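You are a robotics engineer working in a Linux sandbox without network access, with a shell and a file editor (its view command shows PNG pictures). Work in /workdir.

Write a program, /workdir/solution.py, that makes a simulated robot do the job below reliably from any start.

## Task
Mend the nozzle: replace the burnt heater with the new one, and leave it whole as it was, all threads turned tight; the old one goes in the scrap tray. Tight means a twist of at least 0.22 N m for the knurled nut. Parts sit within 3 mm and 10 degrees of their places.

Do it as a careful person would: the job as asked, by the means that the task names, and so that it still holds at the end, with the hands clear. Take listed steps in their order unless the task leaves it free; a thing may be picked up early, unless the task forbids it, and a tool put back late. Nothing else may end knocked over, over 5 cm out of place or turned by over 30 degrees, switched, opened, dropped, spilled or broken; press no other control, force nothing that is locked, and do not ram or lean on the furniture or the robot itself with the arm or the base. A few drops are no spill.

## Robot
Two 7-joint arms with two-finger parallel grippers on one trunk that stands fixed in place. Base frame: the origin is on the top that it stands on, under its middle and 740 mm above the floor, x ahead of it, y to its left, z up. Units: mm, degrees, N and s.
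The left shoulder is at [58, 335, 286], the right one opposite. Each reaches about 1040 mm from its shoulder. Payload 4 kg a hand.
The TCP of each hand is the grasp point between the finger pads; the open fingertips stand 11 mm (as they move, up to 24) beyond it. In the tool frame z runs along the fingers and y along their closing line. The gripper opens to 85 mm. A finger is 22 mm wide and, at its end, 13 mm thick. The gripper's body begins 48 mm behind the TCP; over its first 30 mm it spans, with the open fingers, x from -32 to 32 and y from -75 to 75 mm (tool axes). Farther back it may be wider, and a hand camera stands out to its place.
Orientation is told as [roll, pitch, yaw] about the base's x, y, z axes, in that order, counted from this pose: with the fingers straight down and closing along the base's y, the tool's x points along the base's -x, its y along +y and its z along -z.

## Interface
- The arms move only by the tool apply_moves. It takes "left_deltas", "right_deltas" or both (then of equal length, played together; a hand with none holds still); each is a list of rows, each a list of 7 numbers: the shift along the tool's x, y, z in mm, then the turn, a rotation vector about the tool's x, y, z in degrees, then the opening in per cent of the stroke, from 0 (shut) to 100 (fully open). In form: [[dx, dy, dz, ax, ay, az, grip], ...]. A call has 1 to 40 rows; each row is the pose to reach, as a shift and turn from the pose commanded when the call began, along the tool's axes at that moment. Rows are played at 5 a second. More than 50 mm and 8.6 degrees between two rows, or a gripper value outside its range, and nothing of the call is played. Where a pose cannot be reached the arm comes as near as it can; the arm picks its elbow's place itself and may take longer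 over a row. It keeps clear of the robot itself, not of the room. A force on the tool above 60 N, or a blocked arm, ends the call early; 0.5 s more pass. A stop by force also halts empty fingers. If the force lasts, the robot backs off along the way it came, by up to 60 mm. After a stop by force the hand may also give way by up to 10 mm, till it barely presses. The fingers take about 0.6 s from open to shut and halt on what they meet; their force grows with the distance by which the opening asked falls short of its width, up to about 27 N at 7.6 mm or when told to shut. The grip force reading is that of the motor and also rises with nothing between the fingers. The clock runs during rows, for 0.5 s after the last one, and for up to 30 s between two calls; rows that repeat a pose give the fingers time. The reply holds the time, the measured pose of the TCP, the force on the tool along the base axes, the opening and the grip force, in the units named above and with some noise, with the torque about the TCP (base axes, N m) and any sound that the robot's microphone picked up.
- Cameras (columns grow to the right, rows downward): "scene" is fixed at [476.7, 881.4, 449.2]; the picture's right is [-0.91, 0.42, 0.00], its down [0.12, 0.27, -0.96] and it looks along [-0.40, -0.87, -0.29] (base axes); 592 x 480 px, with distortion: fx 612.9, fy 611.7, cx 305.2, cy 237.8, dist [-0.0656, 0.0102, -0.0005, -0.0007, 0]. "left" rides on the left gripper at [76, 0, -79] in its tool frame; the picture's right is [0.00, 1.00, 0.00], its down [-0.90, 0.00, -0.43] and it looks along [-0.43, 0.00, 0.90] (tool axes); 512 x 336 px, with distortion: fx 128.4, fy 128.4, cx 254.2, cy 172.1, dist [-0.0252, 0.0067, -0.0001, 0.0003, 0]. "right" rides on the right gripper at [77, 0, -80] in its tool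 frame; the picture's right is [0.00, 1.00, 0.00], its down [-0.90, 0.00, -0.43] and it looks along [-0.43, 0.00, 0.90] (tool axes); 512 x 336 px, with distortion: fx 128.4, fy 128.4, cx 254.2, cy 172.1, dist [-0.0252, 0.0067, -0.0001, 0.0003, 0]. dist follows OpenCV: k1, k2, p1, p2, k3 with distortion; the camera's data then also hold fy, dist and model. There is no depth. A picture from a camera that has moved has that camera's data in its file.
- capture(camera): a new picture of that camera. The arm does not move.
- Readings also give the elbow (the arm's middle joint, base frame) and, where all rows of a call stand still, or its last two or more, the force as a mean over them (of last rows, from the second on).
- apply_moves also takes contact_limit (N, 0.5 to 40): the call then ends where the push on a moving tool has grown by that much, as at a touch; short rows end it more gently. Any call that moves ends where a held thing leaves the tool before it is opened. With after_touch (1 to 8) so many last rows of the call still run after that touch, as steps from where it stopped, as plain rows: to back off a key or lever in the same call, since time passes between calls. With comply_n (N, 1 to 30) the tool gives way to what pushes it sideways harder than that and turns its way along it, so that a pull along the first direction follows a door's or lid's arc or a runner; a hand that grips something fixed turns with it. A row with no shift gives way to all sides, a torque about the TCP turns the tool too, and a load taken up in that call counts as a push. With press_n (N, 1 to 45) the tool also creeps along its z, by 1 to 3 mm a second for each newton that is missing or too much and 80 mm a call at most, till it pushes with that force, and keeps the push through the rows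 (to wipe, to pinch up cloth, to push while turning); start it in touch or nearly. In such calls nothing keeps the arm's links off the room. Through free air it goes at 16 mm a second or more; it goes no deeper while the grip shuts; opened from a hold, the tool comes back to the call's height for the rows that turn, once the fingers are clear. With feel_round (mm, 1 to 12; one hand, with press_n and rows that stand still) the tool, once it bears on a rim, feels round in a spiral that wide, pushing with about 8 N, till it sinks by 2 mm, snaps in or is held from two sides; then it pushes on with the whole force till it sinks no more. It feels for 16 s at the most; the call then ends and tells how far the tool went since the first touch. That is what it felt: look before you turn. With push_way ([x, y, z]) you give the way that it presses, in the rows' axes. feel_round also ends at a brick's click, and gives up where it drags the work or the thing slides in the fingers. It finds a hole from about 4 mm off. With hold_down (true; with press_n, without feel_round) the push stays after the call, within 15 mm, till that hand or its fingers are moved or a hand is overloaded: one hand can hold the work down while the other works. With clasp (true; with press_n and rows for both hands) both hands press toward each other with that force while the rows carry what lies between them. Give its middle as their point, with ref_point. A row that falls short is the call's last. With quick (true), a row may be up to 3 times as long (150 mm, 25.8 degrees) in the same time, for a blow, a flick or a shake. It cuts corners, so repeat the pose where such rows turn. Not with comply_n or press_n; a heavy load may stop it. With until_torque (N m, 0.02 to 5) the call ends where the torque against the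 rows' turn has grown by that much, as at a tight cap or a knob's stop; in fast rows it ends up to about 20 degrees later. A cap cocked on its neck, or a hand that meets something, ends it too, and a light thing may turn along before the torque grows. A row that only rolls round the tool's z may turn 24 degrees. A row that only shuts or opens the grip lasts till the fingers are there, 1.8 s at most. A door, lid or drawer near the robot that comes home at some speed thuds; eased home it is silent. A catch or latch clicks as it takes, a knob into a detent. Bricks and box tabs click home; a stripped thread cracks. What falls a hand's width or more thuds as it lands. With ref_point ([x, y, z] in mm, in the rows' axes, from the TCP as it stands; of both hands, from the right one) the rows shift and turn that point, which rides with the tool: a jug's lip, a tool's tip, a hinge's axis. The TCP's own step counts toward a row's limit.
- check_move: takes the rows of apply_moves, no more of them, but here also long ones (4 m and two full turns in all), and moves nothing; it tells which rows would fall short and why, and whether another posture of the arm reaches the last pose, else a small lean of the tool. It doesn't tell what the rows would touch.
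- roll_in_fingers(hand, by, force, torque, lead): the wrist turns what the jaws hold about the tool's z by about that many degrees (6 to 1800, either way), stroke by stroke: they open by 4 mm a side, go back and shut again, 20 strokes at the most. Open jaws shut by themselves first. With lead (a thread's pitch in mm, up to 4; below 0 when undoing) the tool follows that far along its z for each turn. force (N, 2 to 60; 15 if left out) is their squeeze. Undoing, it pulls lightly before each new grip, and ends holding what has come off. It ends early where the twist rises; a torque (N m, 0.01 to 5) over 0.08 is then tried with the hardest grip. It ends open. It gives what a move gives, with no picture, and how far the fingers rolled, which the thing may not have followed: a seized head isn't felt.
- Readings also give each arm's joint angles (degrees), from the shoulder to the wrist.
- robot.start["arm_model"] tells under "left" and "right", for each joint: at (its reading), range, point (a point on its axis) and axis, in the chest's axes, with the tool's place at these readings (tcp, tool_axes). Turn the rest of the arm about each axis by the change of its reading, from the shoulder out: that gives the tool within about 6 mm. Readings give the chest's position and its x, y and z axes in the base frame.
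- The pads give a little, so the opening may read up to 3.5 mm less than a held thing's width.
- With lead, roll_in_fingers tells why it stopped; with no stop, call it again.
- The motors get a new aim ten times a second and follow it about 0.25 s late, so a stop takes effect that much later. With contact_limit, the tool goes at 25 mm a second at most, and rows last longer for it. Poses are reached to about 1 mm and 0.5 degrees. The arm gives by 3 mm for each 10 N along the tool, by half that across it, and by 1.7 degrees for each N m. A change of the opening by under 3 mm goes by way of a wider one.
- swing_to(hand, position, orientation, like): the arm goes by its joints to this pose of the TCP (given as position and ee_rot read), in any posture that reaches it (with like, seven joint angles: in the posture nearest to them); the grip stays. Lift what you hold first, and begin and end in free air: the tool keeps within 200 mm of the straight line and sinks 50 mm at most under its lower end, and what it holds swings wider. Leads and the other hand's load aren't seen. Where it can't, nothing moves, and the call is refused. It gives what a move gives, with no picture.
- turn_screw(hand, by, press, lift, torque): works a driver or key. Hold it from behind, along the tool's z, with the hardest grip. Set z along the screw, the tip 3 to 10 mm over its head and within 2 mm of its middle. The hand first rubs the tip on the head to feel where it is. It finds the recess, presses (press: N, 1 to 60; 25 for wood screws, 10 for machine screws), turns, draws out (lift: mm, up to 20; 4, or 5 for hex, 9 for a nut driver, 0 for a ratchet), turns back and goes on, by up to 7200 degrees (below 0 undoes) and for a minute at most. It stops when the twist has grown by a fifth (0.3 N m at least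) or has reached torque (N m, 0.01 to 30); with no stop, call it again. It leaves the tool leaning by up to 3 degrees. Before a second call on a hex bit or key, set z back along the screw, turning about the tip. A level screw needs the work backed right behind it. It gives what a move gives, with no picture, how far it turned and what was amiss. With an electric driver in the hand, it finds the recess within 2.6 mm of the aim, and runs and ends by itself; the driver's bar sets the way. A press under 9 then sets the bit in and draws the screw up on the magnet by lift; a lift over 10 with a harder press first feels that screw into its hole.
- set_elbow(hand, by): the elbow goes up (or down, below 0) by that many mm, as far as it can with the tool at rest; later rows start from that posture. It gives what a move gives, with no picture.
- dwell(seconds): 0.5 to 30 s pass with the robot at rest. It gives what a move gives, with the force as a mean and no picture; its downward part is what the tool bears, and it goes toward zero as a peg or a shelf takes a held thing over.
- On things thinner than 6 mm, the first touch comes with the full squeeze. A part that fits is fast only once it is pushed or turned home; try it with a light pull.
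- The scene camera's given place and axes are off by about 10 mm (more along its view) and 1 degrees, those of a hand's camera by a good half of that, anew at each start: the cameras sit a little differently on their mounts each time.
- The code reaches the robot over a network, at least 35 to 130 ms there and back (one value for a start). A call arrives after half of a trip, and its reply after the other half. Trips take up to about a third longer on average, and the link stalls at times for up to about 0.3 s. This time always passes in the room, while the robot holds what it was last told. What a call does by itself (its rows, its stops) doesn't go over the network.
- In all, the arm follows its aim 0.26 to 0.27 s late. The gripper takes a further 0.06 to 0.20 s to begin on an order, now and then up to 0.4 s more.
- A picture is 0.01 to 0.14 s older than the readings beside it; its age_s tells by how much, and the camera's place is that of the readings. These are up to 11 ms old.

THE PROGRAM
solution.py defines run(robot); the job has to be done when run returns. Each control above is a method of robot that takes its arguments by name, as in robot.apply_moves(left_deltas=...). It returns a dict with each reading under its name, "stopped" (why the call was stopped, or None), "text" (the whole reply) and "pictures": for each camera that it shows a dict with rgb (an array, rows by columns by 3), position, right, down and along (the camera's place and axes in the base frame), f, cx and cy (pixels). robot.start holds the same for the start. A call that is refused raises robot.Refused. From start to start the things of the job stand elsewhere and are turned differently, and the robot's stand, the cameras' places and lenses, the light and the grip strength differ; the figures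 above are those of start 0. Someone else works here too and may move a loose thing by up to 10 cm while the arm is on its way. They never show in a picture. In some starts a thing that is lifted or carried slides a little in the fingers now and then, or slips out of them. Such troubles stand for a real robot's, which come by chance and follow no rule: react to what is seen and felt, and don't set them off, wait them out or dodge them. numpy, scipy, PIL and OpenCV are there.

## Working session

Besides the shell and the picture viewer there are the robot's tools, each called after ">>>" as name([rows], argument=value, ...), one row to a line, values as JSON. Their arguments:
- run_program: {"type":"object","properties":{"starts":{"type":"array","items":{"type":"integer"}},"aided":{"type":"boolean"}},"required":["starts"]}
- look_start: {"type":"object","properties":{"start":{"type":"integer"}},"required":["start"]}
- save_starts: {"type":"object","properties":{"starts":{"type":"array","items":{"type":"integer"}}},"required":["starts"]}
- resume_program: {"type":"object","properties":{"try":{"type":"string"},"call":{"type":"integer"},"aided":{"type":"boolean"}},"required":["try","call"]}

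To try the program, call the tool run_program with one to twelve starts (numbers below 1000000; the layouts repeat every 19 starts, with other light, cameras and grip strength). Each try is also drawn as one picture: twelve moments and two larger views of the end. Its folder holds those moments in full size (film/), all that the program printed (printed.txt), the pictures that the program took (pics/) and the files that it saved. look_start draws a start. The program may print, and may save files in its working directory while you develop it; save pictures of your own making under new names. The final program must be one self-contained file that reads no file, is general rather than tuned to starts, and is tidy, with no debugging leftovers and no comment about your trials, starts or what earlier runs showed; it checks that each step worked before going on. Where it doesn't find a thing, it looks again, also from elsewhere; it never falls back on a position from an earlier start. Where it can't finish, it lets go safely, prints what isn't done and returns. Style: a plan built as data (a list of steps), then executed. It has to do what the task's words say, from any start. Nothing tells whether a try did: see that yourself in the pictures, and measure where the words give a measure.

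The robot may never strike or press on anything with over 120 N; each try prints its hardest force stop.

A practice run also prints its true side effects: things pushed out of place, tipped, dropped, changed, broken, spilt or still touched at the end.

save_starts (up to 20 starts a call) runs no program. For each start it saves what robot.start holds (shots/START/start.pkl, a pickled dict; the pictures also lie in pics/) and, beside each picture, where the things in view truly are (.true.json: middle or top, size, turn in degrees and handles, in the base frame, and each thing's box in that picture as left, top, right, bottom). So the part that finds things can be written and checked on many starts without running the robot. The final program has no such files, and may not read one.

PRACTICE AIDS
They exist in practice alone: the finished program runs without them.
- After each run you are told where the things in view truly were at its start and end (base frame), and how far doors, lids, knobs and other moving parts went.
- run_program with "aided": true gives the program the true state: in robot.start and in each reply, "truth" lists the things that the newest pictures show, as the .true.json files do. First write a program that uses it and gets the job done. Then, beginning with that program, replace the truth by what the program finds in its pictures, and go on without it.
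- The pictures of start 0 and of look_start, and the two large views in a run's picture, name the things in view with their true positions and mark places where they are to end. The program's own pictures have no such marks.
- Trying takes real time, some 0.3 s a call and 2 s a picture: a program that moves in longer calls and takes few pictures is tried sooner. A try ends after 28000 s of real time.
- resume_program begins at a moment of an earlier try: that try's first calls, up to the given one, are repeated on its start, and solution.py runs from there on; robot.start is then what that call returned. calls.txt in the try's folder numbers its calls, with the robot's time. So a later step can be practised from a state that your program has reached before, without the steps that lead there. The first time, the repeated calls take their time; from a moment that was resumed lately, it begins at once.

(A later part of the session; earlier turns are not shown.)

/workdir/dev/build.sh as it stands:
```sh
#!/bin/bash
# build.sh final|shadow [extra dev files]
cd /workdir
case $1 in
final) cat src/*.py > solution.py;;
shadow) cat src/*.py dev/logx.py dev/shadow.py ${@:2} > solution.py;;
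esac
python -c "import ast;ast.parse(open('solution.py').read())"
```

```bash
cd /workdir && cat src/f_eyes.py
```

```text
# ---------------------------------------------------------------- seeing the things

MOUNT_DOUBT = (4.5, 4.5, 4.5, 0.45, 0.45, 0.45)


class Eyes:
    """The cameras, how they are mounted, and the views taken since anything last moved."""

    def __init__(self, robot, bench):
        self.robot, self.bench = robot, bench
        self.mounts, self.views = {}, []

    def look(self, camera):
        blockers = []
        for arm in self.bench.arms:
            blockers += arm_solids(arm.shoulder, arm.reading('elbow'), arm.pose)
            blockers += (finger_solids if arm.name == camera else hand_solids)(arm.pose, arm.width)
        picture = self.robot.capture(camera=camera)['pictures'][camera]
        self.views.append(View(camera, picture, self.mounts.get(camera, np.eye(4)), blockers))

    def look_afresh(self, camera):
        self.views = []
        self.look(camera)

    def calibrate(self, camera, thing, doubt, needed):
        """Find how a camera is mounted from its views of a thing. Returns the thing's pose, refined within the doubt."""
        views = [view for view in self.views if view.camera == camera]
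        solids = self.bench.solids(thing)
        pose, mount = fit(thing.model, thing.pose, views, solids, doubt, thing.pose, MOUNT_DOUBT)
        if rating(thing.model, pose, views, solids, mount) < needed:
            return None
        for view in views:
            view.frame = view.frame @ mount
        self.mounts[camera] = self.mounts.get(camera, np.eye(4)) @ mount
        return pose

    def measure_nozzle(self, camera):
        """Find where exactly the nozzle stands and which way its fork points."""
        post = self.bench.things['nozzle']
        pose = self.calibrate(camera, post, (6, 6, 0, 0, 0, 3), 1.5 * post.clarity)
        if pose is None:
            raise Trouble('the pictures of the nozzle do not agree')
        views = [view for view in self.views if view.camera == camera]
        post.pose = max(pose, pose @ at(yaw=180), key=lambda way: self.plate_shown(way, views))

    def plate_shown(self, pose, views):
        """How well the blue in the views agrees with the parts of the plate that the nozzle's fork leaves in sight."""
        points = carry(pose, [(x, y, PLATE[2]) for x in range(-45, 46, 5) for y in range(-55, 56, 5)])
        hiding, total = placed(self.bench.things['nozzle'].model.hiding, pose), 0.0
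        for view in views:
            blue = sample(view.maps['blue'], view.pixels(carry(np.linalg.inv(view.frame), points[None])))
            total += np.sum((blue - 0.5) * in_sight(place_of(view.frame), points, hiding + view.blockers))
        return total

    def nearest_views(self, pose):
        return sorted(self.views, key=lambda view: norm(place_of(view.frame - pose)))[:4]

    def with_plug(self, part, *poses):
        """That one of a heater's poses, turned about its axis, where the views show its plug, and whether surely."""
        views, solids = self.nearest_views(poses[0]), self.bench.solids(part)
        poses = np.concatenate([pose @ at(yaw=np.arange(0, 360, 5)) for pose in poses])
        tips = place_of(poses @ at(37, 0, 11))
        poses, tips = poses[tips[:, 2] > 3], tips[tips[:, 2] > 3]
        evidence = np.array([sum(match(part.plug_face(pose), pose[None], view, solids, 1.5, 0.8)[:, 0] for view in views)
                             for pose in poses]) @ (1, -0.2)
        best = np.argmax(evidence)
        pose, _ = fit(part.plug_face(poses[best]), poses[best], views, solids, (0, 0, 0, 0, 0, 2.5), poses[best])
        return pose, evidence[best] > evidence[norm(tips - tips[best]) > 20].max(initial=0) + 2

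    def holes_shown(self, guard, pose):
        """How much darker the views show a guard at a pose along its rows of holes than beside them."""
        normals = spin('z', np.arange(0, 360, 3))[:, :3, 0]
        heights = np.add.outer(np.add.outer((0, -5.5, 5.5), np.arange(-2, 2.5)), HOLE_ROWS)
        points = carry(pose, guard.radius * normals + heights[..., None, None] * UP)
        total = weight = 0.0
        for view in self.nearest_views(pose):
            eye, middle = place_of(view.frame), points[0, 2, 0]
            facing = dot(unit(eye - middle), normals @ pose[:3, :3].T)
            weights = (facing > 0.45) * in_sight(eye, middle, self.bench.solids(guard) + view.blockers)
            pixels = view.pixels(carry(np.linalg.inv(view.frame), points.reshape(-1, len(normals), 3)))
            row, below, above = np.log(sample(view.rgb, pixels).mean(-1) + 0.05).reshape(points.shape[:-1])
            weights = weights * pixels[2].all(0) / norm(eye - middle) ** 2
            total, weight = total + (np.minimum(below, above) - row) @ weights, weight + weights.sum()
        return np.max(np.min(total, -1)) / (weight + 1e-4)

    def turned_right(self, part, pose):
        """A part's pose with its top and its plug where the views show them, and whether they leave no doubt."""
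        ways = [pose, part.end_over_end(pose)][:1 + (part.tumbled or pose[2, 2] < 0.5)]
        if part.key == 'plug':
            return self.with_plug(part, *ways)
        if part.key == 'slot' and len(ways) > 1:
            shown = [self.holes_shown(part, way) for way in ways]
            return ways[np.argmax(shown)], max(shown) > max(min(shown), 0) + 0.02
        return pose, True

    def on_post(self, part):
        """The rating and pose of a part if it has dropped over the post."""
        solids = self.bench.solids(part)
        poses = at(*place_of(self.bench.post)[:2], np.arange(part.seat, POST_TOP - 10, 1.5), yaw_of(self.bench.post))
        pose = poses[np.argmax(sum(match(part.model, poses, view, solids, 1.5, 0.5)[0] for view in self.views))]
        return rating(part.model, pose, self.views, solids), pose

    def locate(self, thing, around, insist):
        """Search the views for a lost thing, most of all round a point, and set its pose if they tell it.

        With insist, the likeliest way round will do for a part. Returns where a part was glimpsed, or None.
        """
        bench, last = self.bench, thing.pose
        if last is None:
            grade, pose = find(thing.model, thing.stances, self.views, bench.solids(), bench.centre, 650)
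        else:
            grade, pose = find(thing.model, thing.stances, self.views, bench.solids(), place_of(last), 330, around)
        if not isinstance(thing, Part):
            thing.pose, thing.lost = (pose, False) if grade > thing.clarity else (last, True)
            return None
        place = 'bench' if pose is None or not bench.in_tray(thing, pose) else 'tray'
        if last is not None and bench.by_post(place_of(last), 25):
            grade_on_post, pose_on_post = self.on_post(thing)
            if grade_on_post > max(grade - 0.1, thing.clarity):
                grade, pose, place, thing.tumbled = grade_on_post, pose_on_post, 'post', False
        if grade < thing.clarity:
            return None
        if last is not None and pose[2, 2] > 0.5:
            pose = at(*place_of(pose), yaw_of(last))
        pose, sure = self.turned_right(thing, raised(pose, TRAY_FLOOR * (place == 'tray')))
        if insist or (sure and len(self.views) > 2):
            thing.pose, thing.place, thing.lost, thing.tumbled = pose, place, False, False
        return thing.middle(pose)

    def confirm(self, thing):
        """Correct a thing's pose by the newest views. Returns whether they show it about there."""
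        if self.views[-1].camera not in self.mounts:
            return self.calibrate(self.views[-1].camera, thing, np.zeros(6), thing.clarity) is not None
        solids, turnable = self.bench.solids(thing), thing is self.bench.tray or thing.fallen
        doubt = (3.5, 3.5, 0, 0, 0, 5 * turnable)
        pose, _ = fit(thing.model, thing.pose, self.views, solids, doubt, at(*thing.middle(thing.pose)))
        if rating(thing.model, pose, self.views, solids) < thing.clarity:
            return False
        thing.pose = pose
        return True

    def check_hold(self, arm):
        """See how a part sits in the fingers, and correct the arm's hold if it has slid."""
        self.look_afresh(arm.name)
        part, tool = arm.part, arm.pose
        pads = tool @ at(z=fingertip(arm.width) - 8)
        expected = tool @ arm.hold
        pose, _ = fit(part.model, expected, self.views, [], (1.5, 0, 5, 0, 2.5, 0), pads)
        before, after = (rating(part.model, way, self.views, []) for way in (expected, pose))
        if after > max(1.2 * before, part.clarity):
            arm.hold = np.linalg.inv(tool) @ pose
```

```bash
cd /workdir && cat src/g_job.py
```

```text
# ---------------------------------------------------------------- the steps of the job

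SHIFTS = [at(yaw=a) @ at(r, yaw=-a) for r, step in ((1.2, 90), (2.2, 60), (3.4, 45)) for a in range(0, 360, step)]
TURNS = [at(yaw=sign * angle) for angle in np.arange(3.5, 22, 3.5) for sign in (1, -1)]
FIRM_TWIST = 0.33
SEARCH_ROUND = np.vstack([np.zeros((3, 3)), place_of(at(yaw=np.arange(7) * 360 * 3 / 7) @ at(220))])


class Job:
    """The steps that the plan names. Each one checks its result, raises Trouble if it is bad, and can be run again."""

    def __init__(self, robot):
        readings = dict(robot.start)
        self.arms = [Arm(robot, name, readings) for name in ('left', 'right')]
        self.bench = Bench(self.arms)
        self.eyes = Eyes(robot, self.bench)
        self.nut = self.bench.things['nut']
        self.undone = 0.0

    # ---- getting about

    def travel(self, arm, goal, opening=STROKE, depth=0.0):
        """Move one arm to where it can go down by a depth, after sending the other one to its rest."""
        for other in self.arms:
            if other is not arm or (arm.wrist_flipped and not arm.part):
                self.rest(other)
        why = arm.travel(goal, self.bench.obstacles(arm) + [LOOSE_THINGS], opening, depth)
        if why and (why in (NO_ROUTE, FELL_SHORT) or not arm.part):
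            self.bench.barred.append((arm, goal))
        if why:
            raise Trouble(f'the {arm.name} arm did not get there: {why}')

    def rest(self, arm):
        """Take an arm out of the way, by swinging its joints if no path leads there."""
        _, halfway, goal = arm.high_poses()
        solids = self.bench.obstacles(arm) + [LOOSE_THINGS]

        def rests():
            return norm(place_of(arm.aim - goal)) < 10 and not arm.wrist_flipped

        if not rests():
            arm.travel(halfway if arm.wrist_flipped else goal, solids, STROKE)
        if not rests():
            arm.go(raised(arm.aim, max(0, SWING_HEIGHT - arm.aim[2, 3])), 15)
        for way in [goal], [halfway, goal], arm.high_poses():
            if not rests() and arm.pose[2, 3] > SWING_HEIGHT - 50:
                for pose in way:
                    arm.swing(pose)
        if not rests():
            raise Trouble(f'the {arm.name} arm cannot get out of the way')

    def recover(self):
        """Note a part that has slipped out, and bring the hands up to where they can move freely."""
        for arm in self.arms:
            slipped = arm.part and not arm.grips(arm.part)
            if slipped:
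                part, arm.part = arm.part, None
                part.pose, part.lost, part.tumbled = arm.pose @ arm.hold, True, True
            if not arm.part and not arm.opening:
                arm.set_opening(max(arm.width, 52) + 20)
            lowest = place_of(arm.pose @ (arm.hold if arm.part else at(z=24)))
            clear = POST_TOP + 12 if self.bench.by_post(lowest, 30) else 70
            if lowest[2] < clear:
                arm.go(raised(arm.aim, clear - lowest[2]), 10)
            if slipped:
                self.eyes.look_afresh(arm.name)

    def withdraw(self):
        self.recover()
        for arm in self.arms:
            if arm.part:
                self.put(self.bench.move_from_hand(arm, 'bench'))
        for arm in self.arms:
            self.rest(arm)

    # ---- finding things

    def look_round(self):
        """Raise both hands and swing them to their rests, taking pictures of the bench on the way."""
        for rank, arm in enumerate(sorted(self.arms, key=lambda arm: -arm.side * arm.pose[1, 3])):
            arm.go(raised(arm.aim, max(0, SWING_HEIGHT - arm.aim[2, 3])))
            for lookout in arm.high_poses()[1 - rank:]:
                arrived = arm.swing(lookout)
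                self.eyes.look(arm.name)
            if not arrived:
                raise Trouble(f'the {arm.name} arm cannot get out of the way')
        self.eyes.look('scene')

    def look_at(self, target, distance, arms=None):
        """Take a picture of a point from a side from which it has not been seen yet."""
        arms = arms or [arm for arm in self.arms if arm.part] or self.arms
        for attempt in range(3, -1, -1):
            move = self.bench.lookout(target, distance, [place_of(view.frame) for view in self.eyes.views], arms)
            try:
                self.travel(move.arm, move.goal, move.arm.clear_width)
                return self.eyes.look(move.arm.name)
            except Trouble as trouble:
                if NO_ROUTE not in str(trouble) or not attempt:
                    raise

    def seek(self, name):
        """Find a thing in the pictures at hand, or else in new ones from more and more places."""
        thing = self.bench.things[name]
        centre = around = self.bench.centre if thing.pose is None else place_of(thing.pose) * (1, 1, 0)
        glimpses = 0
        for offset in SEARCH_ROUND:
            glimpse = self.eyes.locate(thing, around, glimpses > 4)
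            if not thing.lost:
                return
            glimpses += glimpse is not None
            around, distance = (centre + offset, 260) if glimpse is None else (glimpse, 100)
            self.look_at(around, distance)
        raise Trouble(f'the {name} is nowhere to be seen')

    def survey_nozzle(self):
        """Look down on the nozzle and all round it, with the arm that stands farther from it."""
        self.bench.worker = max(self.arms, key=lambda arm: norm(arm.shoulder - self.bench.centre))
        for _ in range(2):
            self.look_at(self.bench.centre, 330, [self.bench.worker])

    def measure_nozzle(self):
        """Look closely at the nozzle from several sides, which also tells how the hand's camera is mounted."""
        self.bench.choose_worker()
        for _ in range(4):
            self.look_at(self.bench.centre + 115 * UP, 85, [self.bench.worker])
        self.eyes.measure_nozzle(self.bench.worker.name)
        for name in ('nut', 'ring', 'guard', 'burnt heater'):
            part = self.bench.things[name]
            part.pose, part.lost = self.bench.seat(part), False
        self.bench.choose_worker()

    def confirm(self, thing):
        """Make sure from the newest picture that a thing is where it is thought to be."""
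        if not self.eyes.confirm(thing):
            thing.lost = True
            raise Trouble(f'the {thing.name} is not where it was')

    # ---- moving parts

    def bring(self, name, place):
        """Bring a part to the post, the bench or the tray, by way of the bench if need be."""
        bench, part = self.bench, self.bench.things[name]
        for _ in range(8):
            for thing in (bench.tray, part):
                if thing.lost:
                    self.seek(thing.name)
            if part.place == 'tray' and not bench.in_tray(part, part.pose):
                part.place = 'bench'
            if part.place == place and (part.seated or place != 'post'):
                return
            holder = next((arm for arm in self.arms if arm.part is part), None)
            move = bench.move_from_hand(holder, place) if holder else bench.next_move(part, place)
            if not holder:
                self.pick(part, move)
            self.put(move)
        raise Trouble(f'the {name} does not get to the {place}')

    def pick(self, part, move):
        arm, up, planned = move.arm, hover_height(part.pose, part.place), part.pose @ move.grip
        self.travel(arm, raised(planned, up), part.clear_opening, up)
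        if part.place != 'post':
            self.eyes.look_afresh(arm.name)
            self.confirm(part)
        tool = part.pose @ move.grip
        if norm(place_of(tool - planned)) > 7 or norm(step_between(planned, tool)[3:]) > 10:
            raise Trouble(f'the {part.name} has shifted')
        way_down = at(z=np.r_[np.arange(up, 0, -5), 0]) @ tool
        blocked = arm.play(way_down[[0, 0]]) or arm.play(way_down, contact_limit=8) or norm(place_of(arm.pose - tool)) > 6
        if not blocked:
            arm.set_opening(0)
        if blocked or not arm.grips(part):
            arm.let_go(part.clear_opening, raised(tool, up))
            self.bench.barred += [(arm, tool)] * bool(blocked)
            part.lost = True
            self.eyes.look_afresh(arm.name)
            raise Trouble(f'the fingers missed the {part.name}')
        self.lift(arm, part)

    def lift(self, arm, part):
        """Raise a part that the fingers have shut on."""
        tool = at(*place_of(arm.pose - arm.aim)) @ arm.aim
        arm.part, arm.hold = part, np.linalg.inv(tool) @ part.pose
        arm.hold[1, 3] = 0
        up, part.place, part.seated = hover_height(part.pose, part.place), 'hand', False
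        why = arm.go(raised(arm.aim, up), 10)
        if why or not arm.grips(part):
            raise Trouble(f'the {part.name} did not come up: {why}')

    def put(self, move):
        arm, part, goal = move.arm, move.arm.part, move.goal
        up = hover_height(goal, move.place)
        self.travel(arm, raised(goal, up) @ np.linalg.inv(arm.hold), depth=up)
        self.eyes.check_hold(arm)
        if move.place == 'tray':
            self.confirm(self.bench.tray)
        arm.go(raised(goal, up) @ np.linalg.inv(arm.hold))
        if move.place == 'post':
            self.thread_on(arm, goal)
        elif abs(self.lower(arm, goal)) > 12:
            self.bench.bumps.append(drum(goal, part.radius, 0, 40))
            raise Trouble(f'the {part.name} did not come to rest at the height of the {move.place}')
        part.lost, part.seated = part.fallen or part.tumbled, move.place == 'post'
        part.pose, part.place = goal, move.place
        arm.let_go(part.clear_opening, raised(arm.aim, up))
        if move.place != 'post':
            self.eyes.look_afresh(arm.name)
            for thing in [part] * (not part.lost) + [self.bench.tray] * (move.place == 'tray'):
                self.confirm(thing)

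    def lower(self, arm, goal):
        """Lower the held part till it touches. Returns how far above the goal its foot then is."""
        above = arm.touch_down(goal @ np.linalg.inv(arm.hold))
        if not arm.grips(arm.part):
            raise Trouble(f'the {arm.part.name} slipped out of the fingers')
        return above

    def thread_on(self, arm, seat):
        """Lower the held part over the post, feeling for the way where it catches."""
        part, shifts, turns, goal = arm.part, list(SHIFTS), list(TURNS), seat
        while (above := self.lower(arm, goal)) > part.leeway:
            on_key = part.key and above < 26
            if not (turns if on_key else shifts):
                part.tumbled = True
                raise Trouble(f'the {part.name} does not go down the post')
            if on_key and part.key == 'slot':
                self.feel_for_slot(arm, seat)
                turns = turns[4:]
            else:
                goal = seat @ (turns if on_key else shifts).pop(0)
            arm.go(raised(arm.aim, 3))
            tool = goal @ np.linalg.inv(arm.hold)
            arm.go(raised(tool, arm.aim[2, 3] - tool[2, 3]))
        if part.key == 'plug':
            self.feel_fork(arm, goal)

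    def feel_fork(self, arm, goal):
        """Turn the heater gently both ways to be sure that its plug is in the fork, and seat it in the middle."""
        def turned(angle, pose):
            return goal @ at(yaw=angle) @ np.linalg.inv(goal) @ pose

        arm.go(raised(arm.aim, 2))
        middle, stops = arm.aim, []
        for way in (1, -1):
            if not arm.play(turned(way * np.arange(0, 14.0), middle), until_torque=0.12):
                arm.part.tumbled = True
                raise Trouble('the plug of the heater is not in the fork')
            stops.append(wrap(yaw_of(arm.pose) - yaw_of(middle)))
            arm.go(middle)
        self.lower(arm, goal @ at(yaw=np.mean(stops)))

    def feel_for_slot(self, arm, seat):
        """Turn the guard, pressing it lightly on the plug, till its slot drops over that."""
        first, last = self.stroke_yaws()
        tools = lambda yaws: at(*place_of(seat)[:2], height, yaws) @ arm.part.grip(0)
        height = arm.pose[2, 3] - arm.part.grip(0)[2, 3]
        for _ in range(int(400 / (last - first)) + 2):
            now = last - (last + 20 - yaw_of(arm.aim)) % 360 + 20
            if arm.play(raised(tools(np.r_[now, now, np.arange(now, last, 5.0)]), -3), until_torque=0.3):
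                arm.hold = np.linalg.inv(arm.pose @ at(yaw=6)) @ at(*place_of(arm.pose @ arm.hold), yaw_of(seat))
                return
            self.regrip(arm, arm.part, tools, first)
        raise Trouble('the slot of the guard does not find the plug')

    def regrip(self, arm, part, tools, yaw):
        """Open the fingers, turn the wrist to a yaw and shut them on a part; tools gives the poses for yaws."""
        now = self.bench.work_yaws.mean() + wrap(yaw_of(arm.aim) - self.bench.work_yaws.mean())
        way = tools(np.linspace(now, yaw, int(abs(now - yaw) / 20) + 2))
        poses = np.concatenate([way[:1], way[:1], way, way[-1:].repeat(4, 0)])
        why = arm.play(poses, [2 * part.radius + 13] * (len(poses) - 3) + [0] * 3)
        if why or not arm.grips(part):
            raise Trouble(f'the fingers missed the {part.name}: {why}')

    # ---- the nut

    def stroke_yaws(self):
        """The tool's yaws at the two ends of a stroke on the post; undoing goes from the first to the second."""
        yaws = self.bench.work_yaws
        half = min(90, (yaws[-1] - yaws[0]) / 2 - 5)
        return yaws.mean() - half, yaws.mean() + half

    def on_nut(self, yaws, further=0.0):
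        """Tool poses that hold the nut where it is on its thread, or when it is undone further."""
        rise = PITCH * (np.clip(self.undone, 0, THREAD_TURN) + further) / 360
        return at(*self.bench.centre[:2], NUT_HOME + rise, yaws) @ self.nut.grip(0)

    def reach_nut(self, yaw):
        arm, tool = self.bench.worker, self.on_nut(yaw)
        self.travel(arm, raised(tool, 45), self.nut.clear_opening, 45)
        if arm.go(tool, 5, contact_limit=8):
            raise Trouble('the fingers do not get down to the nut')

    def stroke(self, start, turns, **options):
        """Take the nut at a yaw and turn it through the rows of turns. Returns why that ended early, or None."""
        arm = self.bench.worker
        self.regrip(arm, self.nut, self.on_nut, start)
        why = arm.play(self.on_nut(start + turns, turns), **options)
        self.undone += turns[-1] / 2 + wrap(yaw_of(arm.pose) - start - turns[-1] / 2)
        return why

    def unscrew(self):
        """Undo the nut stroke by stroke till it yields to a light pull, and set it aside."""
        arm, nut = self.bench.worker, self.nut
        first, last = self.stroke_yaws()
        if nut.lost:
            self.seek('nut')
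        if nut.place == 'post':
            self.reach_nut(first)
        while nut.place == 'post':
            why = self.stroke(first, np.linspace(0, last - first, int((last - first) / 18) + 2)[1:])
            if why or self.undone > THREAD_TURN + 1500:
                raise Trouble('the nut does not come off')
            if self.undone > THREAD_TURN - 100 and not arm.go(raised(arm.aim, 8), 2, contact_limit=5):
                nut.pose = at(*self.bench.centre[:2], arm.pose[2, 3] - nut.grip(0)[2, 3])
                self.lift(arm, nut)
        self.undone = THREAD_TURN
        self.bring('nut', 'bench')

    def screw_on(self):
        """Run the nut down stroke by stroke, slowly towards the end, till a second pull finds it tight."""
        arm, nut = self.bench.worker, self.nut
        first, last = self.stroke_yaws()
        if self.undone >= THREAD_TURN:
            self.bring('nut', 'post')
        self.reach_nut(last)
        tight = False
        while self.undone > -720:
            fast = np.arange(15, min(last - first, self.undone - 100) + 1, 15.0)
            turns = np.r_[fast, np.arange(15 * len(fast), last - first, 1.2 if tight else 2.5)[1:]]
            before, was_tight = self.undone, tight
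            tight = self.stroke(last, -turns, until_torque=FIRM_TWIST)
            if tight and was_tight and before - self.undone < 20:
                arm.let_go(nut.clear_opening, raised(arm.aim, 45))
                if self.undone < 400:
                    return
                self.unscrew()
                raise Trouble('the nut jammed on its thread')
        self.undone = THREAD_TURN
        raise Trouble('the nut does not get tight')


PLAN = [
    ('look round the bench', Job.look_round),
    ('find the nozzle', Job.seek, 'nozzle'),
    ('look at it from above', Job.survey_nozzle),
    ('find the leaflet', Job.seek, 'leaflet'),
    ('measure the nozzle', Job.measure_nozzle),
    ('find the scrap tray', Job.seek, 'scrap tray'),
    ('find the new heater', Job.seek, 'new heater'),
    ('unscrew the nut and set it aside', Job.unscrew),
    ('set the clamp ring aside', Job.bring, 'ring', 'bench'),
    ('set the heat guard aside', Job.bring, 'guard', 'bench'),
    ('put the burnt heater in the scrap tray', Job.bring, 'burnt heater', 'tray'),
    ('fit the new heater', Job.bring, 'new heater', 'post'),
    ('refit the heat guard', Job.bring, 'guard', 'post'),
    ('refit the clamp ring', Job.bring, 'ring', 'post'),
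    ('screw the nut on tight', Job.screw_on),
    ('take the hands away', Job.withdraw),
]


def attempt(job, step, arguments, tries):
    """Run a step, recovering and running it again after trouble. Returns whether it worked."""
    job.bench.barred = []
    for count in range(tries):
        try:
            if count:
                (job.recover if count % 4 else job.withdraw)()
            step(job, *arguments)
            return True
        except Exception as trouble:
            print(f'Trouble: {trouble}.')
    return False


def run(robot):
    job = Job(robot)
    for index, (title, step, *arguments) in enumerate(PLAN):
        print(f'Step {index + 1}: {title}.')
        if not attempt(job, step, arguments, 12):
            attempt(job, Job.withdraw, (), 2)
            print('Not done: ' + '; '.join(title for title, *_ in PLAN[index:]) + '.')
            return
    print('The nozzle is mended.')
```

```bash
cd /workdir && cat dev/logx.py dev/shadow.py dev/lg.sh dev/mkresume.py dev/p1.py; nproc; free -g
```

```text
# ================= dev only
import builtins, pickle, time
_log = open('log.txt', 'w')
def log(*a): builtins.print(*a, file=_log, flush=True)
class Spy:
    """wraps the robot: logs calls, saves pictures with the truth"""
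    def __init__(s, robot):
        s.r = robot; s.start = robot.start; s.Refused = robot.Refused; s.n = 0; s.t0 = time.time(); s.last = dict(robot.start); s.calls = 0; s.truth = {}
        s.note(robot.start)
        pickle.dump(robot.start, open('start.pkl', 'wb'))
    def note(s, r):
        for t in r.get('truth', []):
            if 'centre' in t or t['name']=='scrap tray':
                o = s.truth.get(t['name']); s.truth[t['name']] = t
    def __getattr__(s, name):
        def f(**kw):
            t = time.time()
            if 'onstate' in s.__dict__: s.onstate()
            try: r = getattr(s.r, name)(**kw)
            except s.Refused as e:
                s.calls += 1
                log('   #%d REFUSED' % s.calls, name, str(e)[:300]); raise
            s.calls += 1; s.note(r)
            if name == 'capture':
                pickle.dump(dict(r, readings={k: v for k, v in s.last.items() if k not in ('pictures', 'text', 'truth', 'arm_model')}, known=dict(s.truth), tag=getattr(s, 'tag', None) if 'tag' in s.__dict__ else None), open('snap%03d_%s.pkl' % (s.n, kw['camera']), 'wb'))
                log('   #%d snap%03d_%s' % (s.calls, s.n, kw['camera'])); s.n += 1
            elif name == 'check_move':
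                if 'fall short' in r['text']: log('   #%d check' % s.calls, r['text'][r['text'].find('('):][:70])
            else:
                s.last.update(r)
                h = kw.get('hand') or [k[:-7] for k in kw if k.endswith('_deltas')][0]
                ex = {k: v for k, v in r.items() if not k.startswith(('left', 'right', 'chest')) and k not in ('text', 'truth', 'pictures', 'stopped', 'time_s') and not k.startswith('stopped')}
                log(('   #%d %s %s t%.0f/%.0f p%s r%s F%s T%.2f w%.1f q%s %s %s' % (s.calls, name[:5], h[0], r['time_s'], time.time() - s.t0, r[h + '_position'], r[h + '_ee_rot'], r.get(h + '_mean force', r[h + '_wrist_force']), r[h + '_wrist_torque'][2], r[h + '_grip_width'], [round(q) for q in r[h + '_joint angles']], (r['stopped'] or '').replace('stopped in row', 'STOP').replace('; the commanded pose is now the measured one', '').replace(' (left hand)', '').replace(' (right hand)', '').replace('the force on the tool changed by as much as was asked; the commanded pose now lies on the row\'s line, as far along as the tool got', 'touch'), ex or '')).replace(',', ''))
            return r
        return f


TN={'nut':'knurled nut','ring':'clamp ring','guard':'heat guard','burnt heater':'burnt heater','new heater':'heater','scrap tray':'scrap tray','leaflet':'leaflet','nozzle':'knurled nut'}
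SPY=None
np.set_printoptions(suppress=True,precision=1,linewidth=200)
def true_pose(t,th):
    if th.name=='scrap tray': return at(*t.get('top',t.get('centre'))[:2],0,t['yaw'])
    if th.name=='leaflet': return at(*t['centre'][:2],0,t['yaw'])@at(0,-96.5,0)
    if th.name=='nozzle': return at(*t['centre'][:2],0,t['yaw']-90)
    return at(*t['centre'],t['yaw']-90)@at(-11.5*(th.key=='plug'),0,-th.height/2)
def err(th,pose):
    t=SPY.truth.get(TN[th.name])
    if pose is None or t is None: return f'{th.name} pose={None if pose is None else np.r_[place_of(pose),yaw_of(pose)]} truth={t}'
    if 20<t.get('tilt',0) or pose[2,2]<0.8: return f'{th.name} FALLEN mid={th.middle(pose)} axis={pose[:3,2].round(2).tolist()} truth={t}'
    P=true_pose(t,th); return f'{th.name} at {place_of(pose)} err {place_of(pose-P)} yaw {wrap(yaw_of(pose)-yaw_of(P)):.1f} tilt {np.degrees(np.arccos(min(pose[2,2],1))):.1f}/{t.get("tilt")}'
def hook(cls,name,after=None,before=None):
    f=getattr(cls,name)
    def g(s,*a,**k):
        b=before(s,*a) if before else None; t=time.time(); r=f(s,*a,**k)
        if after: log(name,after(s,r,b,*a),'%.1fs'%(time.time()-t))
        return r
    setattr(cls,name,g)
_rating=rating; RAT=[]
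def rating(*a):
    r=_rating(*a); RAT.append(round(float(r),2)); return r
def rats():
    r=list(RAT); RAT.clear(); return r
def tag(s,cam):
    B=s.bench; SPY.tag=dict(things={n:(p.place,p.pose,p.lost,getattr(p,'tumbled',0)) for n,p in B.things.items()},mounts=dict(s.mounts),hold={a.name:(a.part.name,a.hold) for a in B.arms if a.part},fresh=not s.views,why=[f.function for f in inspect.stack()[2:6]])
import inspect,sys,traceback
hook(Eyes,'look',before=tag)
hook(Eyes,'locate',lambda s,r,b,th,*a:f'{(th.name+' lost') if th.lost else err(th,th.pose)} {th.place} glimpse={r} {rats()}')
hook(Eyes,'confirm',lambda s,r,b,th:f'{r} {err(th,th.pose)} moved {place_of(th.pose-b)} {rats()}',lambda s,th:th.pose)
hook(Eyes,'measure_nozzle',lambda s,r,b,c:f"{err(s.bench.things['nozzle'],s.bench.post)}")
hook(Eyes,'calibrate',lambda s,r,b,c,*a:f"{c} mount {step_between(np.eye(4),s.mounts.get(c,np.eye(4)))} {rats()}")
hook(Eyes,'check_hold',lambda s,r,b,a:f'{err(a.part,a.pose@a.hold)} change {step_between(b,a.hold)} {rats()}',lambda s,a:a.hold.copy())
hook(Eyes,'with_plug',lambda s,r,b,p,*pose:f'{r[1]} {err(p,r[0])}')
hook(Eyes,'holes_shown',lambda s,r,b,p,pose:f'{r:.3f} {pose[:3,2]}')
hook(Job,'feel_fork',lambda *a:'ok')
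hook(Job,'lower',lambda s,r,b,a,g:f'{a.part.name} above {r:.1f}')
hook(Job,'stroke',lambda s,r,b,*a:f'undone {s.undone:.0f} {bool(r)}')
hook(Bench,'choose_worker',lambda s,r,b:f'{s.worker.name} {s.work_yaws[[0,-1]]}')
for n in('next_move','move_from_hand'): hook(Bench,n,lambda s,r,b,*a:f'{r.arm.name} {r.place} score {r.score:.0f} put {tool_numbers(r.goal@r.grip)}')
def print(*a):
    log('==',*a)
    if sys.exc_info()[0] not in (None,Trouble): log(traceback.format_exc())
    if not a[0].startswith('Step') and a[0] not in SAID: builtins.print(a[0][:110]); SAID.add(a[0])
SAID=set(); RESUME=None; STEP=[0]; STATES=open('states.pkl','wb')
def getstate(J):
    B=J.bench
    return dict(call=SPY.calls,step=STEP[0],things={n:(p.place,p.pose,p.lost,getattr(p,'tumbled',0),getattr(p,'seated',0)) for n,p in B.things.items()},mounts=J.eyes.mounts,worker=B.worker and B.worker.name,yaws=B.work_yaws,nut=J.undone,arms={a.name:(a.aim,a.opening,a.part and a.part.name,a.hold) for a in J.arms})
def setstate(J,S):
    B=J.bench
    for n,v in S['things'].items(): p=B.things[n]; p.place,p.pose,p.lost,p.tumbled,p.seated=(*v,v[0]=='post')[:5]
    J.eyes.mounts=S['mounts']; B.work_yaws=S['yaws']; J.undone=S['nut']
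    for a in J.arms:
        if a.name==S['worker']: B.worker=a
        if a.name in S['arms']: a.aim,a.opening,n,a.hold=S['arms'][a.name]; a.part=B.things.get(n)
def prelude(J): pass
_init=Job.__init__
def init(J,robot):
    _init(J,robot); SPY.onstate=lambda:(pickle.dump(getstate(J),STATES),STATES.flush())
    if RESUME: setstate(J,RESUME); SPY.calls=RESUME['call']; J.recover(); prelude(J)
Job.__init__=init
_attempt=attempt
def attempt(job,step,arguments,tries):
    k=[i for i,p in enumerate(PLAN) if p[1] is step and list(p[2:])==list(arguments)][0]; STEP[0]=k
    if RESUME and k<RESUME['step']: return True
    return _attempt(job,step,arguments,tries)
_run=run
def run(robot):
    global SPY
    if RESUME:
        for k,v in RESUME['start'].items(): robot.start.setdefault(k,v)
    SPY=Spy(robot)
    try: _run(SPY)
    except SystemExit: pass
    except Exception:
        log(traceback.format_exc()); builtins.print(traceback.format_exc()[-400:])
#!/bin/bash
# lg.sh run [width]: the log without plain moves
grep -vE '^   #[0-9]+ (apply|swing)[^S]*$' /workdir/runs/$1*/log.txt | sed -E "s/'name': '[a-z ]*', //; s/'size': [^]]*\], //; s/, 'foot_top_z[^}]*//; s/  +/ /g" | cut -c1-${2:-210}
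# mkresume.py run_dir call  -> dev/res.py (append to the shadow build)
import sys,pickle,base64,glob,os,numpy as np
d,call=sys.argv[1],int(sys.argv[2]); S=None
if os.path.exists(d+'/states.pkl'):
    f=open(d+'/states.pkl','rb')
    try:
        while True:
            s=pickle.load(f)
            if s['call']==call: S=s
    except EOFError: pass
else:
    t=pickle.load(open(sorted(glob.glob(d+'/snap*.pkl'))[-1],'rb'))['tag']; th={n:(v[0],v[1],False,False) for n,v in t['things'].items()}; th['new heater']=('bench',th['new heater'][1],True,True)
    S=dict(call=call,step=11,things=th,mounts=t['mounts'],worker='left',yaws=np.arange(330,591,10.),nut=1470.,arms={})
st=pickle.load(open(d+'/start.pkl','rb')); S['start']={k:v for k,v in st.items() if k not in('pictures','text','truth')}
open('/workdir/dev/res.py','w').write("import base64\nRESUME=pickle.loads(base64.b64decode(%r))\n"%base64.b64encode(pickle.dumps(S)).decode()); print('step',S['step'])
def lay(J,p):
    B=J.bench; a=B.worker; best=None
    grip0=tool_pose(0,0,p.height-13,0,-30)@at(z=8-fingertip(2*p.radius))
    m=B.margins(a,p,at(*place_of(p.pose),YAWS)@grip0,p.pose,p.place)
    if p.key=='plug': m=np.where(np.abs(np.abs(wrap(YAWS-yaw_of(p.pose)))-90)<50,m,-1)
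    y=YAWS[np.argmax(m)]; grip=at(yaw=y-yaw_of(p.pose))@grip0
    if m.max()<1: log('no grip',p.name); return
    J.pick(p,Move(0,a,grip,None,'bench'))
    for spot,cost in B.spots(p,'bench'):
        goals=spot@at(yaw=YAWS)@at(z=p.radius)@spin('y',90)@at(z=-p.height/2)@at(yaw=yaw_of(p.pose)-y)
        m=B.margins(a,p,goals@grip,spot,'bench'); gap=distance_to(B.solids(p),place_of(spot)+(0,0,10))
        sc=min(m.max(),20)+min(gap,90)/3
        if best is None or sc>best[0]: best=(sc,goals[np.argmax(m)])
    goal=best[1]; J.travel(a,raised(goal,70)@grip); J.lower(a,goal); a.let_go(p.clear_opening,raised(a.aim,70)); p.pose,p.lost,p.tumbled,p.place=goal,True,True,'bench'; J.eyes.look_afresh(a.name)
def prelude(J):
    B=J.bench; J.eyes.look_afresh(B.worker.name); J.seek('new heater'); p=B.things['guard']
    for k in range(4):
        try:
            if p.lost: J.seek('guard')
            if p.fallen: break
            lay(J,p)
        except Trouble as e:
            print('T %s'%e); J.recover()
2
               total        used        free      shared  buff/cache   available
Mem:               3           0           3           0           0           3
Swap:              0           0           0
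```

```bash
cd /workdir && bash dev/build.sh shadow && wc -l solution.py
```

```text
1641 solution.py
```

>>> run_program(starts=[33,21,30,46], aided=true)

```text
start 33: the program ran to its end; ended at 820 s after 331 calls; force stops 0; side effects: none; picture: runs/027_start33/film.png
truly, at the start (base frame, mm): heater middle [135.0, -548.0, 25.0], turned -22.0 degrees; heat guard middle [170.0, -250.0, 80.0], turned -90.0 degrees; clamp ring middle [170.0, -250.0, 115.0], turned -90.0 degrees; knurled nut middle [170.0, -250.0, 126.0], turned -90.0 degrees; burnt heater middle [158.0, -250.0, 75.0], turned -90.0 degrees; scrap tray top [150.0, 30.0, 4.0], turned -93.0 degrees; leaflet middle [383.0, -387.0, 133.0], turned -87.0 degrees; resin remover can middle [595.0, 130.0, 91.0], turned -78.0 degrees
truly, at the end (base frame, mm): heater middle [159.0, -250.0, 75.0], turned -90.0 degrees; heat guard middle [170.0, -251.0, 80.0], turned -90.0 degrees; clamp ring middle [171.0, -250.0, 114.0], turned -90.0 degrees; knurled nut middle [170.0, -250.0, 126.0], turned -119.0 degrees; burnt heater middle [138.0, 30.0, 29.0], turned -90.0 degrees; scrap tray top [150.0, 30.0, 4.0], turned -93.0 degrees
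Trouble: the left arm did not get there: the arm fell short.
Trouble: the left arm cannot go down there.
Trouble: the plug of the heater is not in the fork.
The nozzle is mended.

start 21: the program ran to its end; ended at 680 s after 279 calls; force stops 0; side effects: none; picture: runs/027_start21/film.png
truly, at the start (base frame, mm): heater middle [54.0, -498.0, 25.0], turned -82.0 degrees; heat guard middle [170.0, -250.0, 80.0], turned -90.0 degrees; clamp ring middle [170.0, -250.0, 115.0], turned -90.0 degrees; knurled nut middle [170.0, -250.0, 126.0], turned -90.0 degrees; scrap tray top [150.0, 30.0, 4.0], turned -93.0 degrees; leaflet middle [387.0, -261.0, 133.0], turned -89.0 degrees; resin remover can middle [595.0, 130.0, 91.0], turned -78.0 degrees
truly, at the end (base frame, mm): heat guard middle [169.0, -250.0, 80.0], turned -90.0 degrees; clamp ring middle [170.0, -251.0, 114.0], turned -90.0 degrees; knurled nut middle [170.0, -250.0, 126.0], turned -119.0 degrees; burnt heater middle [139.0, 33.0, 29.0], turned -90.0 degrees; scrap tray top [150.0, 30.0, 4.0], turned -93.0 degrees
Trouble: the guard is not where it was.
The nozzle is mended.

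start 30: the program ran to its end; ended at 608 s after 260 calls; force stops 0; side effects: none; picture: runs/027_start30/film.png
truly, at the start (base frame, mm): heater middle [105.0, -234.0, 25.0], turned 46.0 degrees; heat guard middle [120.0, -100.0, 80.0], turned -90.0 degrees; clamp ring middle [120.0, -100.0, 115.0], turned -90.0 degrees; knurled nut middle [120.0, -100.0, 126.0], turned -90.0 degrees; burnt heater middle [108.0, -100.0, 75.0], turned -90.0 degrees; scrap tray top [100.0, 180.0, 4.0], turned -93.0 degrees; leaflet middle [344.0, -180.0, 133.0], turned -75.0 degrees
truly, at the end (base frame, mm): heater middle [108.0, -101.0, 75.0], turned -90.0 degrees; heat guard middle [120.0, -102.0, 80.0], turned -86.0 degrees; clamp ring middle [119.0, -100.0, 114.0], turned -63.0 degrees; knurled nut middle [120.0, -100.0, 126.0], turned 34.0 degrees; burnt heater middle [89.0, 187.0, 29.0], turned -115.0 degrees; scrap tray top [100.0, 180.0, 4.0], turned -93.0 degrees
Trouble: the left arm did not get there: the arm fell short.
Trouble: the left arm did not get there: there is no clear way.
Trouble: the fingers missed the guard.
The nozzle is mended.

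start 46: the program ran to its end; ended at 645 s after 279 calls; force stops 0; side effects: none; picture: runs/027_start46/film.png
truly, at the start (base frame, mm): heater middle [106.0, 26.0, 25.0], turned -134.0 degrees; heat guard middle [170.0, 250.0, 80.0], turned -90.0 degrees; clamp ring middle [170.0, 250.0, 115.0], turned -90.0 degrees; knurled nut middle [170.0, 250.0, 126.0], turned -90.0 degrees; burnt heater middle [158.0, 250.0, 75.0], turned -90.0 degrees; scrap tray top [150.0, 530.0, 4.0], turned -93.0 degrees; leaflet middle [494.0, 342.0, 133.0], turned -74.0 degrees; resin remover can middle [595.0, 630.0, 91.0], turned -78.0 degrees
truly, at the end (base frame, mm): heater middle [158.0, 250.0, 75.0], turned -90.0 degrees; heat guard middle [169.0, 250.0, 80.0], turned -90.0 degrees; clamp ring middle [170.0, 251.0, 114.0], turned -90.0 degrees; knurled nut middle [170.0, 250.0, 126.0], turned -69.0 degrees; burnt heater middle [140.0, 533.0, 29.0], turned -109.0 degrees; scrap tray top [150.0, 530.0, 4.0], turned -93.0 degrees
Trouble: the right arm did not get there: there is no clear way.
The nozzle is mended.
```

```bash
cd /workdir; bash dev/lg.sh 027_start33 | grep -v "^stroke" | grep -v snap | sed -n '/Step 11/,/Step 13/p'
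```

```text
== Step 11: put the burnt heater in the scrap tray.
next_move left tray score 25 put [150.3 29.6 63. 180. -0. ] 0.6s
check_hold burnt heater at [149.8 29.5 74.2] err [ 0.3 -0.5 0.2] yaw -0.0 tilt 0.3/0 change [ 0. 0. 0. 0. 0. -0.] [0.46, 0.46] 1.2s
confirm True scrap tray at [150.3 31.2 0. ] err [0.3 1.2 0. ] yaw -0.3 tilt 0.0/0 moved [0. 1.6 0. ] [0.51] 0.1s
 #128 apply l t336/397 p[150.2 30.0 63.9] r[0.1 -0.3 180.0] F[0.4 0.1 -1.7] T0.00 w40.6 q[92 28 26 131 -28 26 -44] STOP 20: touch 
lower burnt heater above 0.0 6.1s
confirm True burnt heater at [150.2 30.2 4. ] err [0.7 0.2 0. ] yaw -0.0 tilt 0.0/0 moved [-0.1 0.6 0. ] [0.53] 0.1s
confirm True scrap tray at [150.5 31.2 0. ] err [0.5 1.2 0. ] yaw -0.3 tilt 0.0/0 moved [0.2 0.1 0. ] [0.59] 0.1s
== Step 12: fit the new heater.
next_move right bench score -8 put [ 259.2 -106. 59. -180. -15. ] 1.1s
calibrate right mount [-2. -2.9 0.9 0. 0.1 0.2] [0.53] 0.3s
confirm True new heater at [ 139.9 -536.5 0. ] err [0.6 0.8 0. ] yaw -81.3 tilt 0.0/0 moved [0. 0. 0.] [] 0.3s
check_hold new heater at [ 253.9 -106.6 68.1] err [-0.5 0.7 0.1] yaw -81.6 tilt 0.5/0 change [ 0. -0. 0. -0. -0. -0.] [0.59, 0.6] 1.3s
 #145 apply r t377/444 p[257.9 -106.0 57.7] r[-0.1 -15.4 -180.0] F[-0.9 -0.5 1.5] T-0.03 w40.1 q[10 40 -40 122 22 39 -64] STOP 20: touch 
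lower new heater above -0.2 4.8s
confirm True new heater at [ 253.9 -105. 0. ] err [-0.5 1.3 0. ] yaw -81.3 tilt 0.0/0 moved [-0.6 1.1 0. ] [0.56] 0.1s
next_move left post score 22 put [ 170.5 -250. 109. -166.7 0. ] 0.0s
== Trouble: the left arm did not get there: the arm fell short.
next_move left post score 10 put [ 170.5 -250. 109. 93.3 -0. ] 0.0s
confirm True new heater at [ 254.5 -106.2 0. ] err [0.1 0.1 0. ] yaw -81.3 tilt 0.0/0 moved [ 0.6 -1.2 0. ] [0.52] 0.1s
check_hold new heater at [ 171.9 -248.3 160.2] err [ 0.1 -0.7 0.2] yaw -80.7 tilt 0.1/0 change [-0. 0. 0. 0. 0. -0.] [0.4, 0.42] 1.2s
== Trouble: the left arm cannot go down there.
move_from_hand left bench score 16 put [ 254.6 -107. 58.2 93.3 -0. ] 0.1s
check_hold new heater at [ 255.4 -106.3 70.1] err [0.4 0.4 0.1] yaw -80.2 tilt 0.3/0 change [-0. 0. 0. 0. 0. -0.] [0.46, 0.49] 1.4s
 #170 apply l t432/506 p[255.6 -107.8 58.1] r[-0.1 -0.1 93.1] F[0.1 1.3 -0.2] T0.00 w39.7 q[83 43 27 99 -26 45 44] STOP 20: touch 
lower new heater above -0.1 5.3s
confirm True new heater at [ 255.8 -106.3 0. ] err [0.9 0.3 0. ] yaw -80.0 tilt 0.0/0 moved [ 1.3 -0.3 0. ] [0.51] 0.1s
next_move left post score 25 put [ 170.5 -250. 109. 180. -0. ] 0.0s
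confirm True new heater at [ 256.1 -106.3 0. ] err [1.1 0.4 0. ] yaw -80.0 tilt 0.0/0 moved [0.2 0.1 0. ] [0.58] 0.1s
check_hold new heater at [ 171.5 -249.3 161.3] err [ 0.5 0.4 -0.7] yaw -80.2 tilt 0.3/0 change [0. 0. 0. 0. 0. 0.] [0.5, 0.51] 1.2s
 #184 apply l t458/533 p[172.1 -250.4 110.6] r[0.1 0.1 179.9] F[1.1 3.1 -3.0] T-0.01 w40.4 q[102 55 51 71 -42 72 -52] STOP 28: touch 
lower new heater above 1.3 6.8s
== Trouble: the plug of the heater is not in the fork.
move_from_hand left bench score 16 put [ 256.1 -105.8 59.3 -170. -0. ] 0.1s
check_hold new heater at [ 256.2 -104.3 70.1] err [0.8 0.2 0.1] yaw -78.1 tilt 0.2/1 change [0. 0. 0. 0. 0. 0.] [0.59, 0.58] 1.2s
 #192 apply l t475/554 p[252.9 -107.7 59.7] r[-0.2 0.2 -169.7] F[0.1 0.1 -2.0] T0.02 w39.7 q[96 48 48 100 -44 53 -39] STOP 20: touch 
lower new heater above 0.4 5.9s
with_plug True new heater at [ 251.4 -108. 0. ] err [1. 0.5 0. ] yaw 0.9 tilt 0.0/0 0.3s
locate new heater lost bench glimpse=[ 251.4 -108. 24.4] [0.59, 0.59, 0.33] 2.3s
with_plug True new heater at [ 251.3 -107.8 0. ] err [0.9 0.7 0. ] yaw -1.1 tilt 0.0/0 0.6s
locate new heater lost bench glimpse=[ 251.3 -107.8 24.4] [0.64, 0.64, 0.64] 4.4s
with_plug True new heater at [ 251.1 -108. 0. ] err [0.7 0.5 0. ] yaw -0.3 tilt 0.0/0 0.8s
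locate new heater at [ 251.1 -108. 0. ] err [0.7 0.5 0. ] yaw -0.3 tilt 0.0/0 bench glimpse=[ 251.1 -108. 24.4] [0.61, 0.61, 0.61] 6.8s
next_move left post score 12 put [ 170.5 -250. 109. -117.7 0. ] 0.0s
confirm True new heater at [ 251.4 -107.6 0. ] err [1. 0.9 0. ] yaw -0.3 tilt 0.0/0 moved [0.3 0.4 0. ] [0.59] 0.1s
check_hold new heater at [ 169.7 -249.8 163.8] err [ 0.2 0.2 -0.2] yaw -0.2 tilt 0.1/0 change [ 0. 0. 0. 0. 0. -0.] [0.61, 0.6] 1.3s
 #213 apply l t532/628 p[170.3 -249.2 109.6] r[-0.1 -0.2 -117.9] F[-0.3 -1.3 0.4] T-0.02 w40.8 q[102 55 50 72 -42 71 -114] STOP 30: touch 
lower new heater above 0.1 8.5s
 #215 apply l t535/632 p[170.1 -249.1 110.3] r[-0.1 -0.1 -114.9] F[-0.8 0.2 -1.3] T-0.03 w40.8 q[102 55 50 72 -42 72 -117] STOP 6: the torque grew by the amount asked 
 #217 apply l t537/635 p[170.4 -250.3 111.8] r[-0.1 -0.1 -119.5] F[-0.5 0.3 -0.7] T0.05 w40.8 q[102 55 49 71 -41 72 -113] STOP 5: the torque grew by the amount asked 
 #219 apply l t540/637 p[170.8 -249.7 109.7] r[-0.2 -0.2 -117.2] F[0.7 0.1 -0.3] T-0.01 w40.8 q[102 55 49 71 -41 71 -115] STOP 5: touch 
lower new heater above 0.2 1.6s
feel_fork ok 9.4s
== Step 13: refit the heat guard.
```

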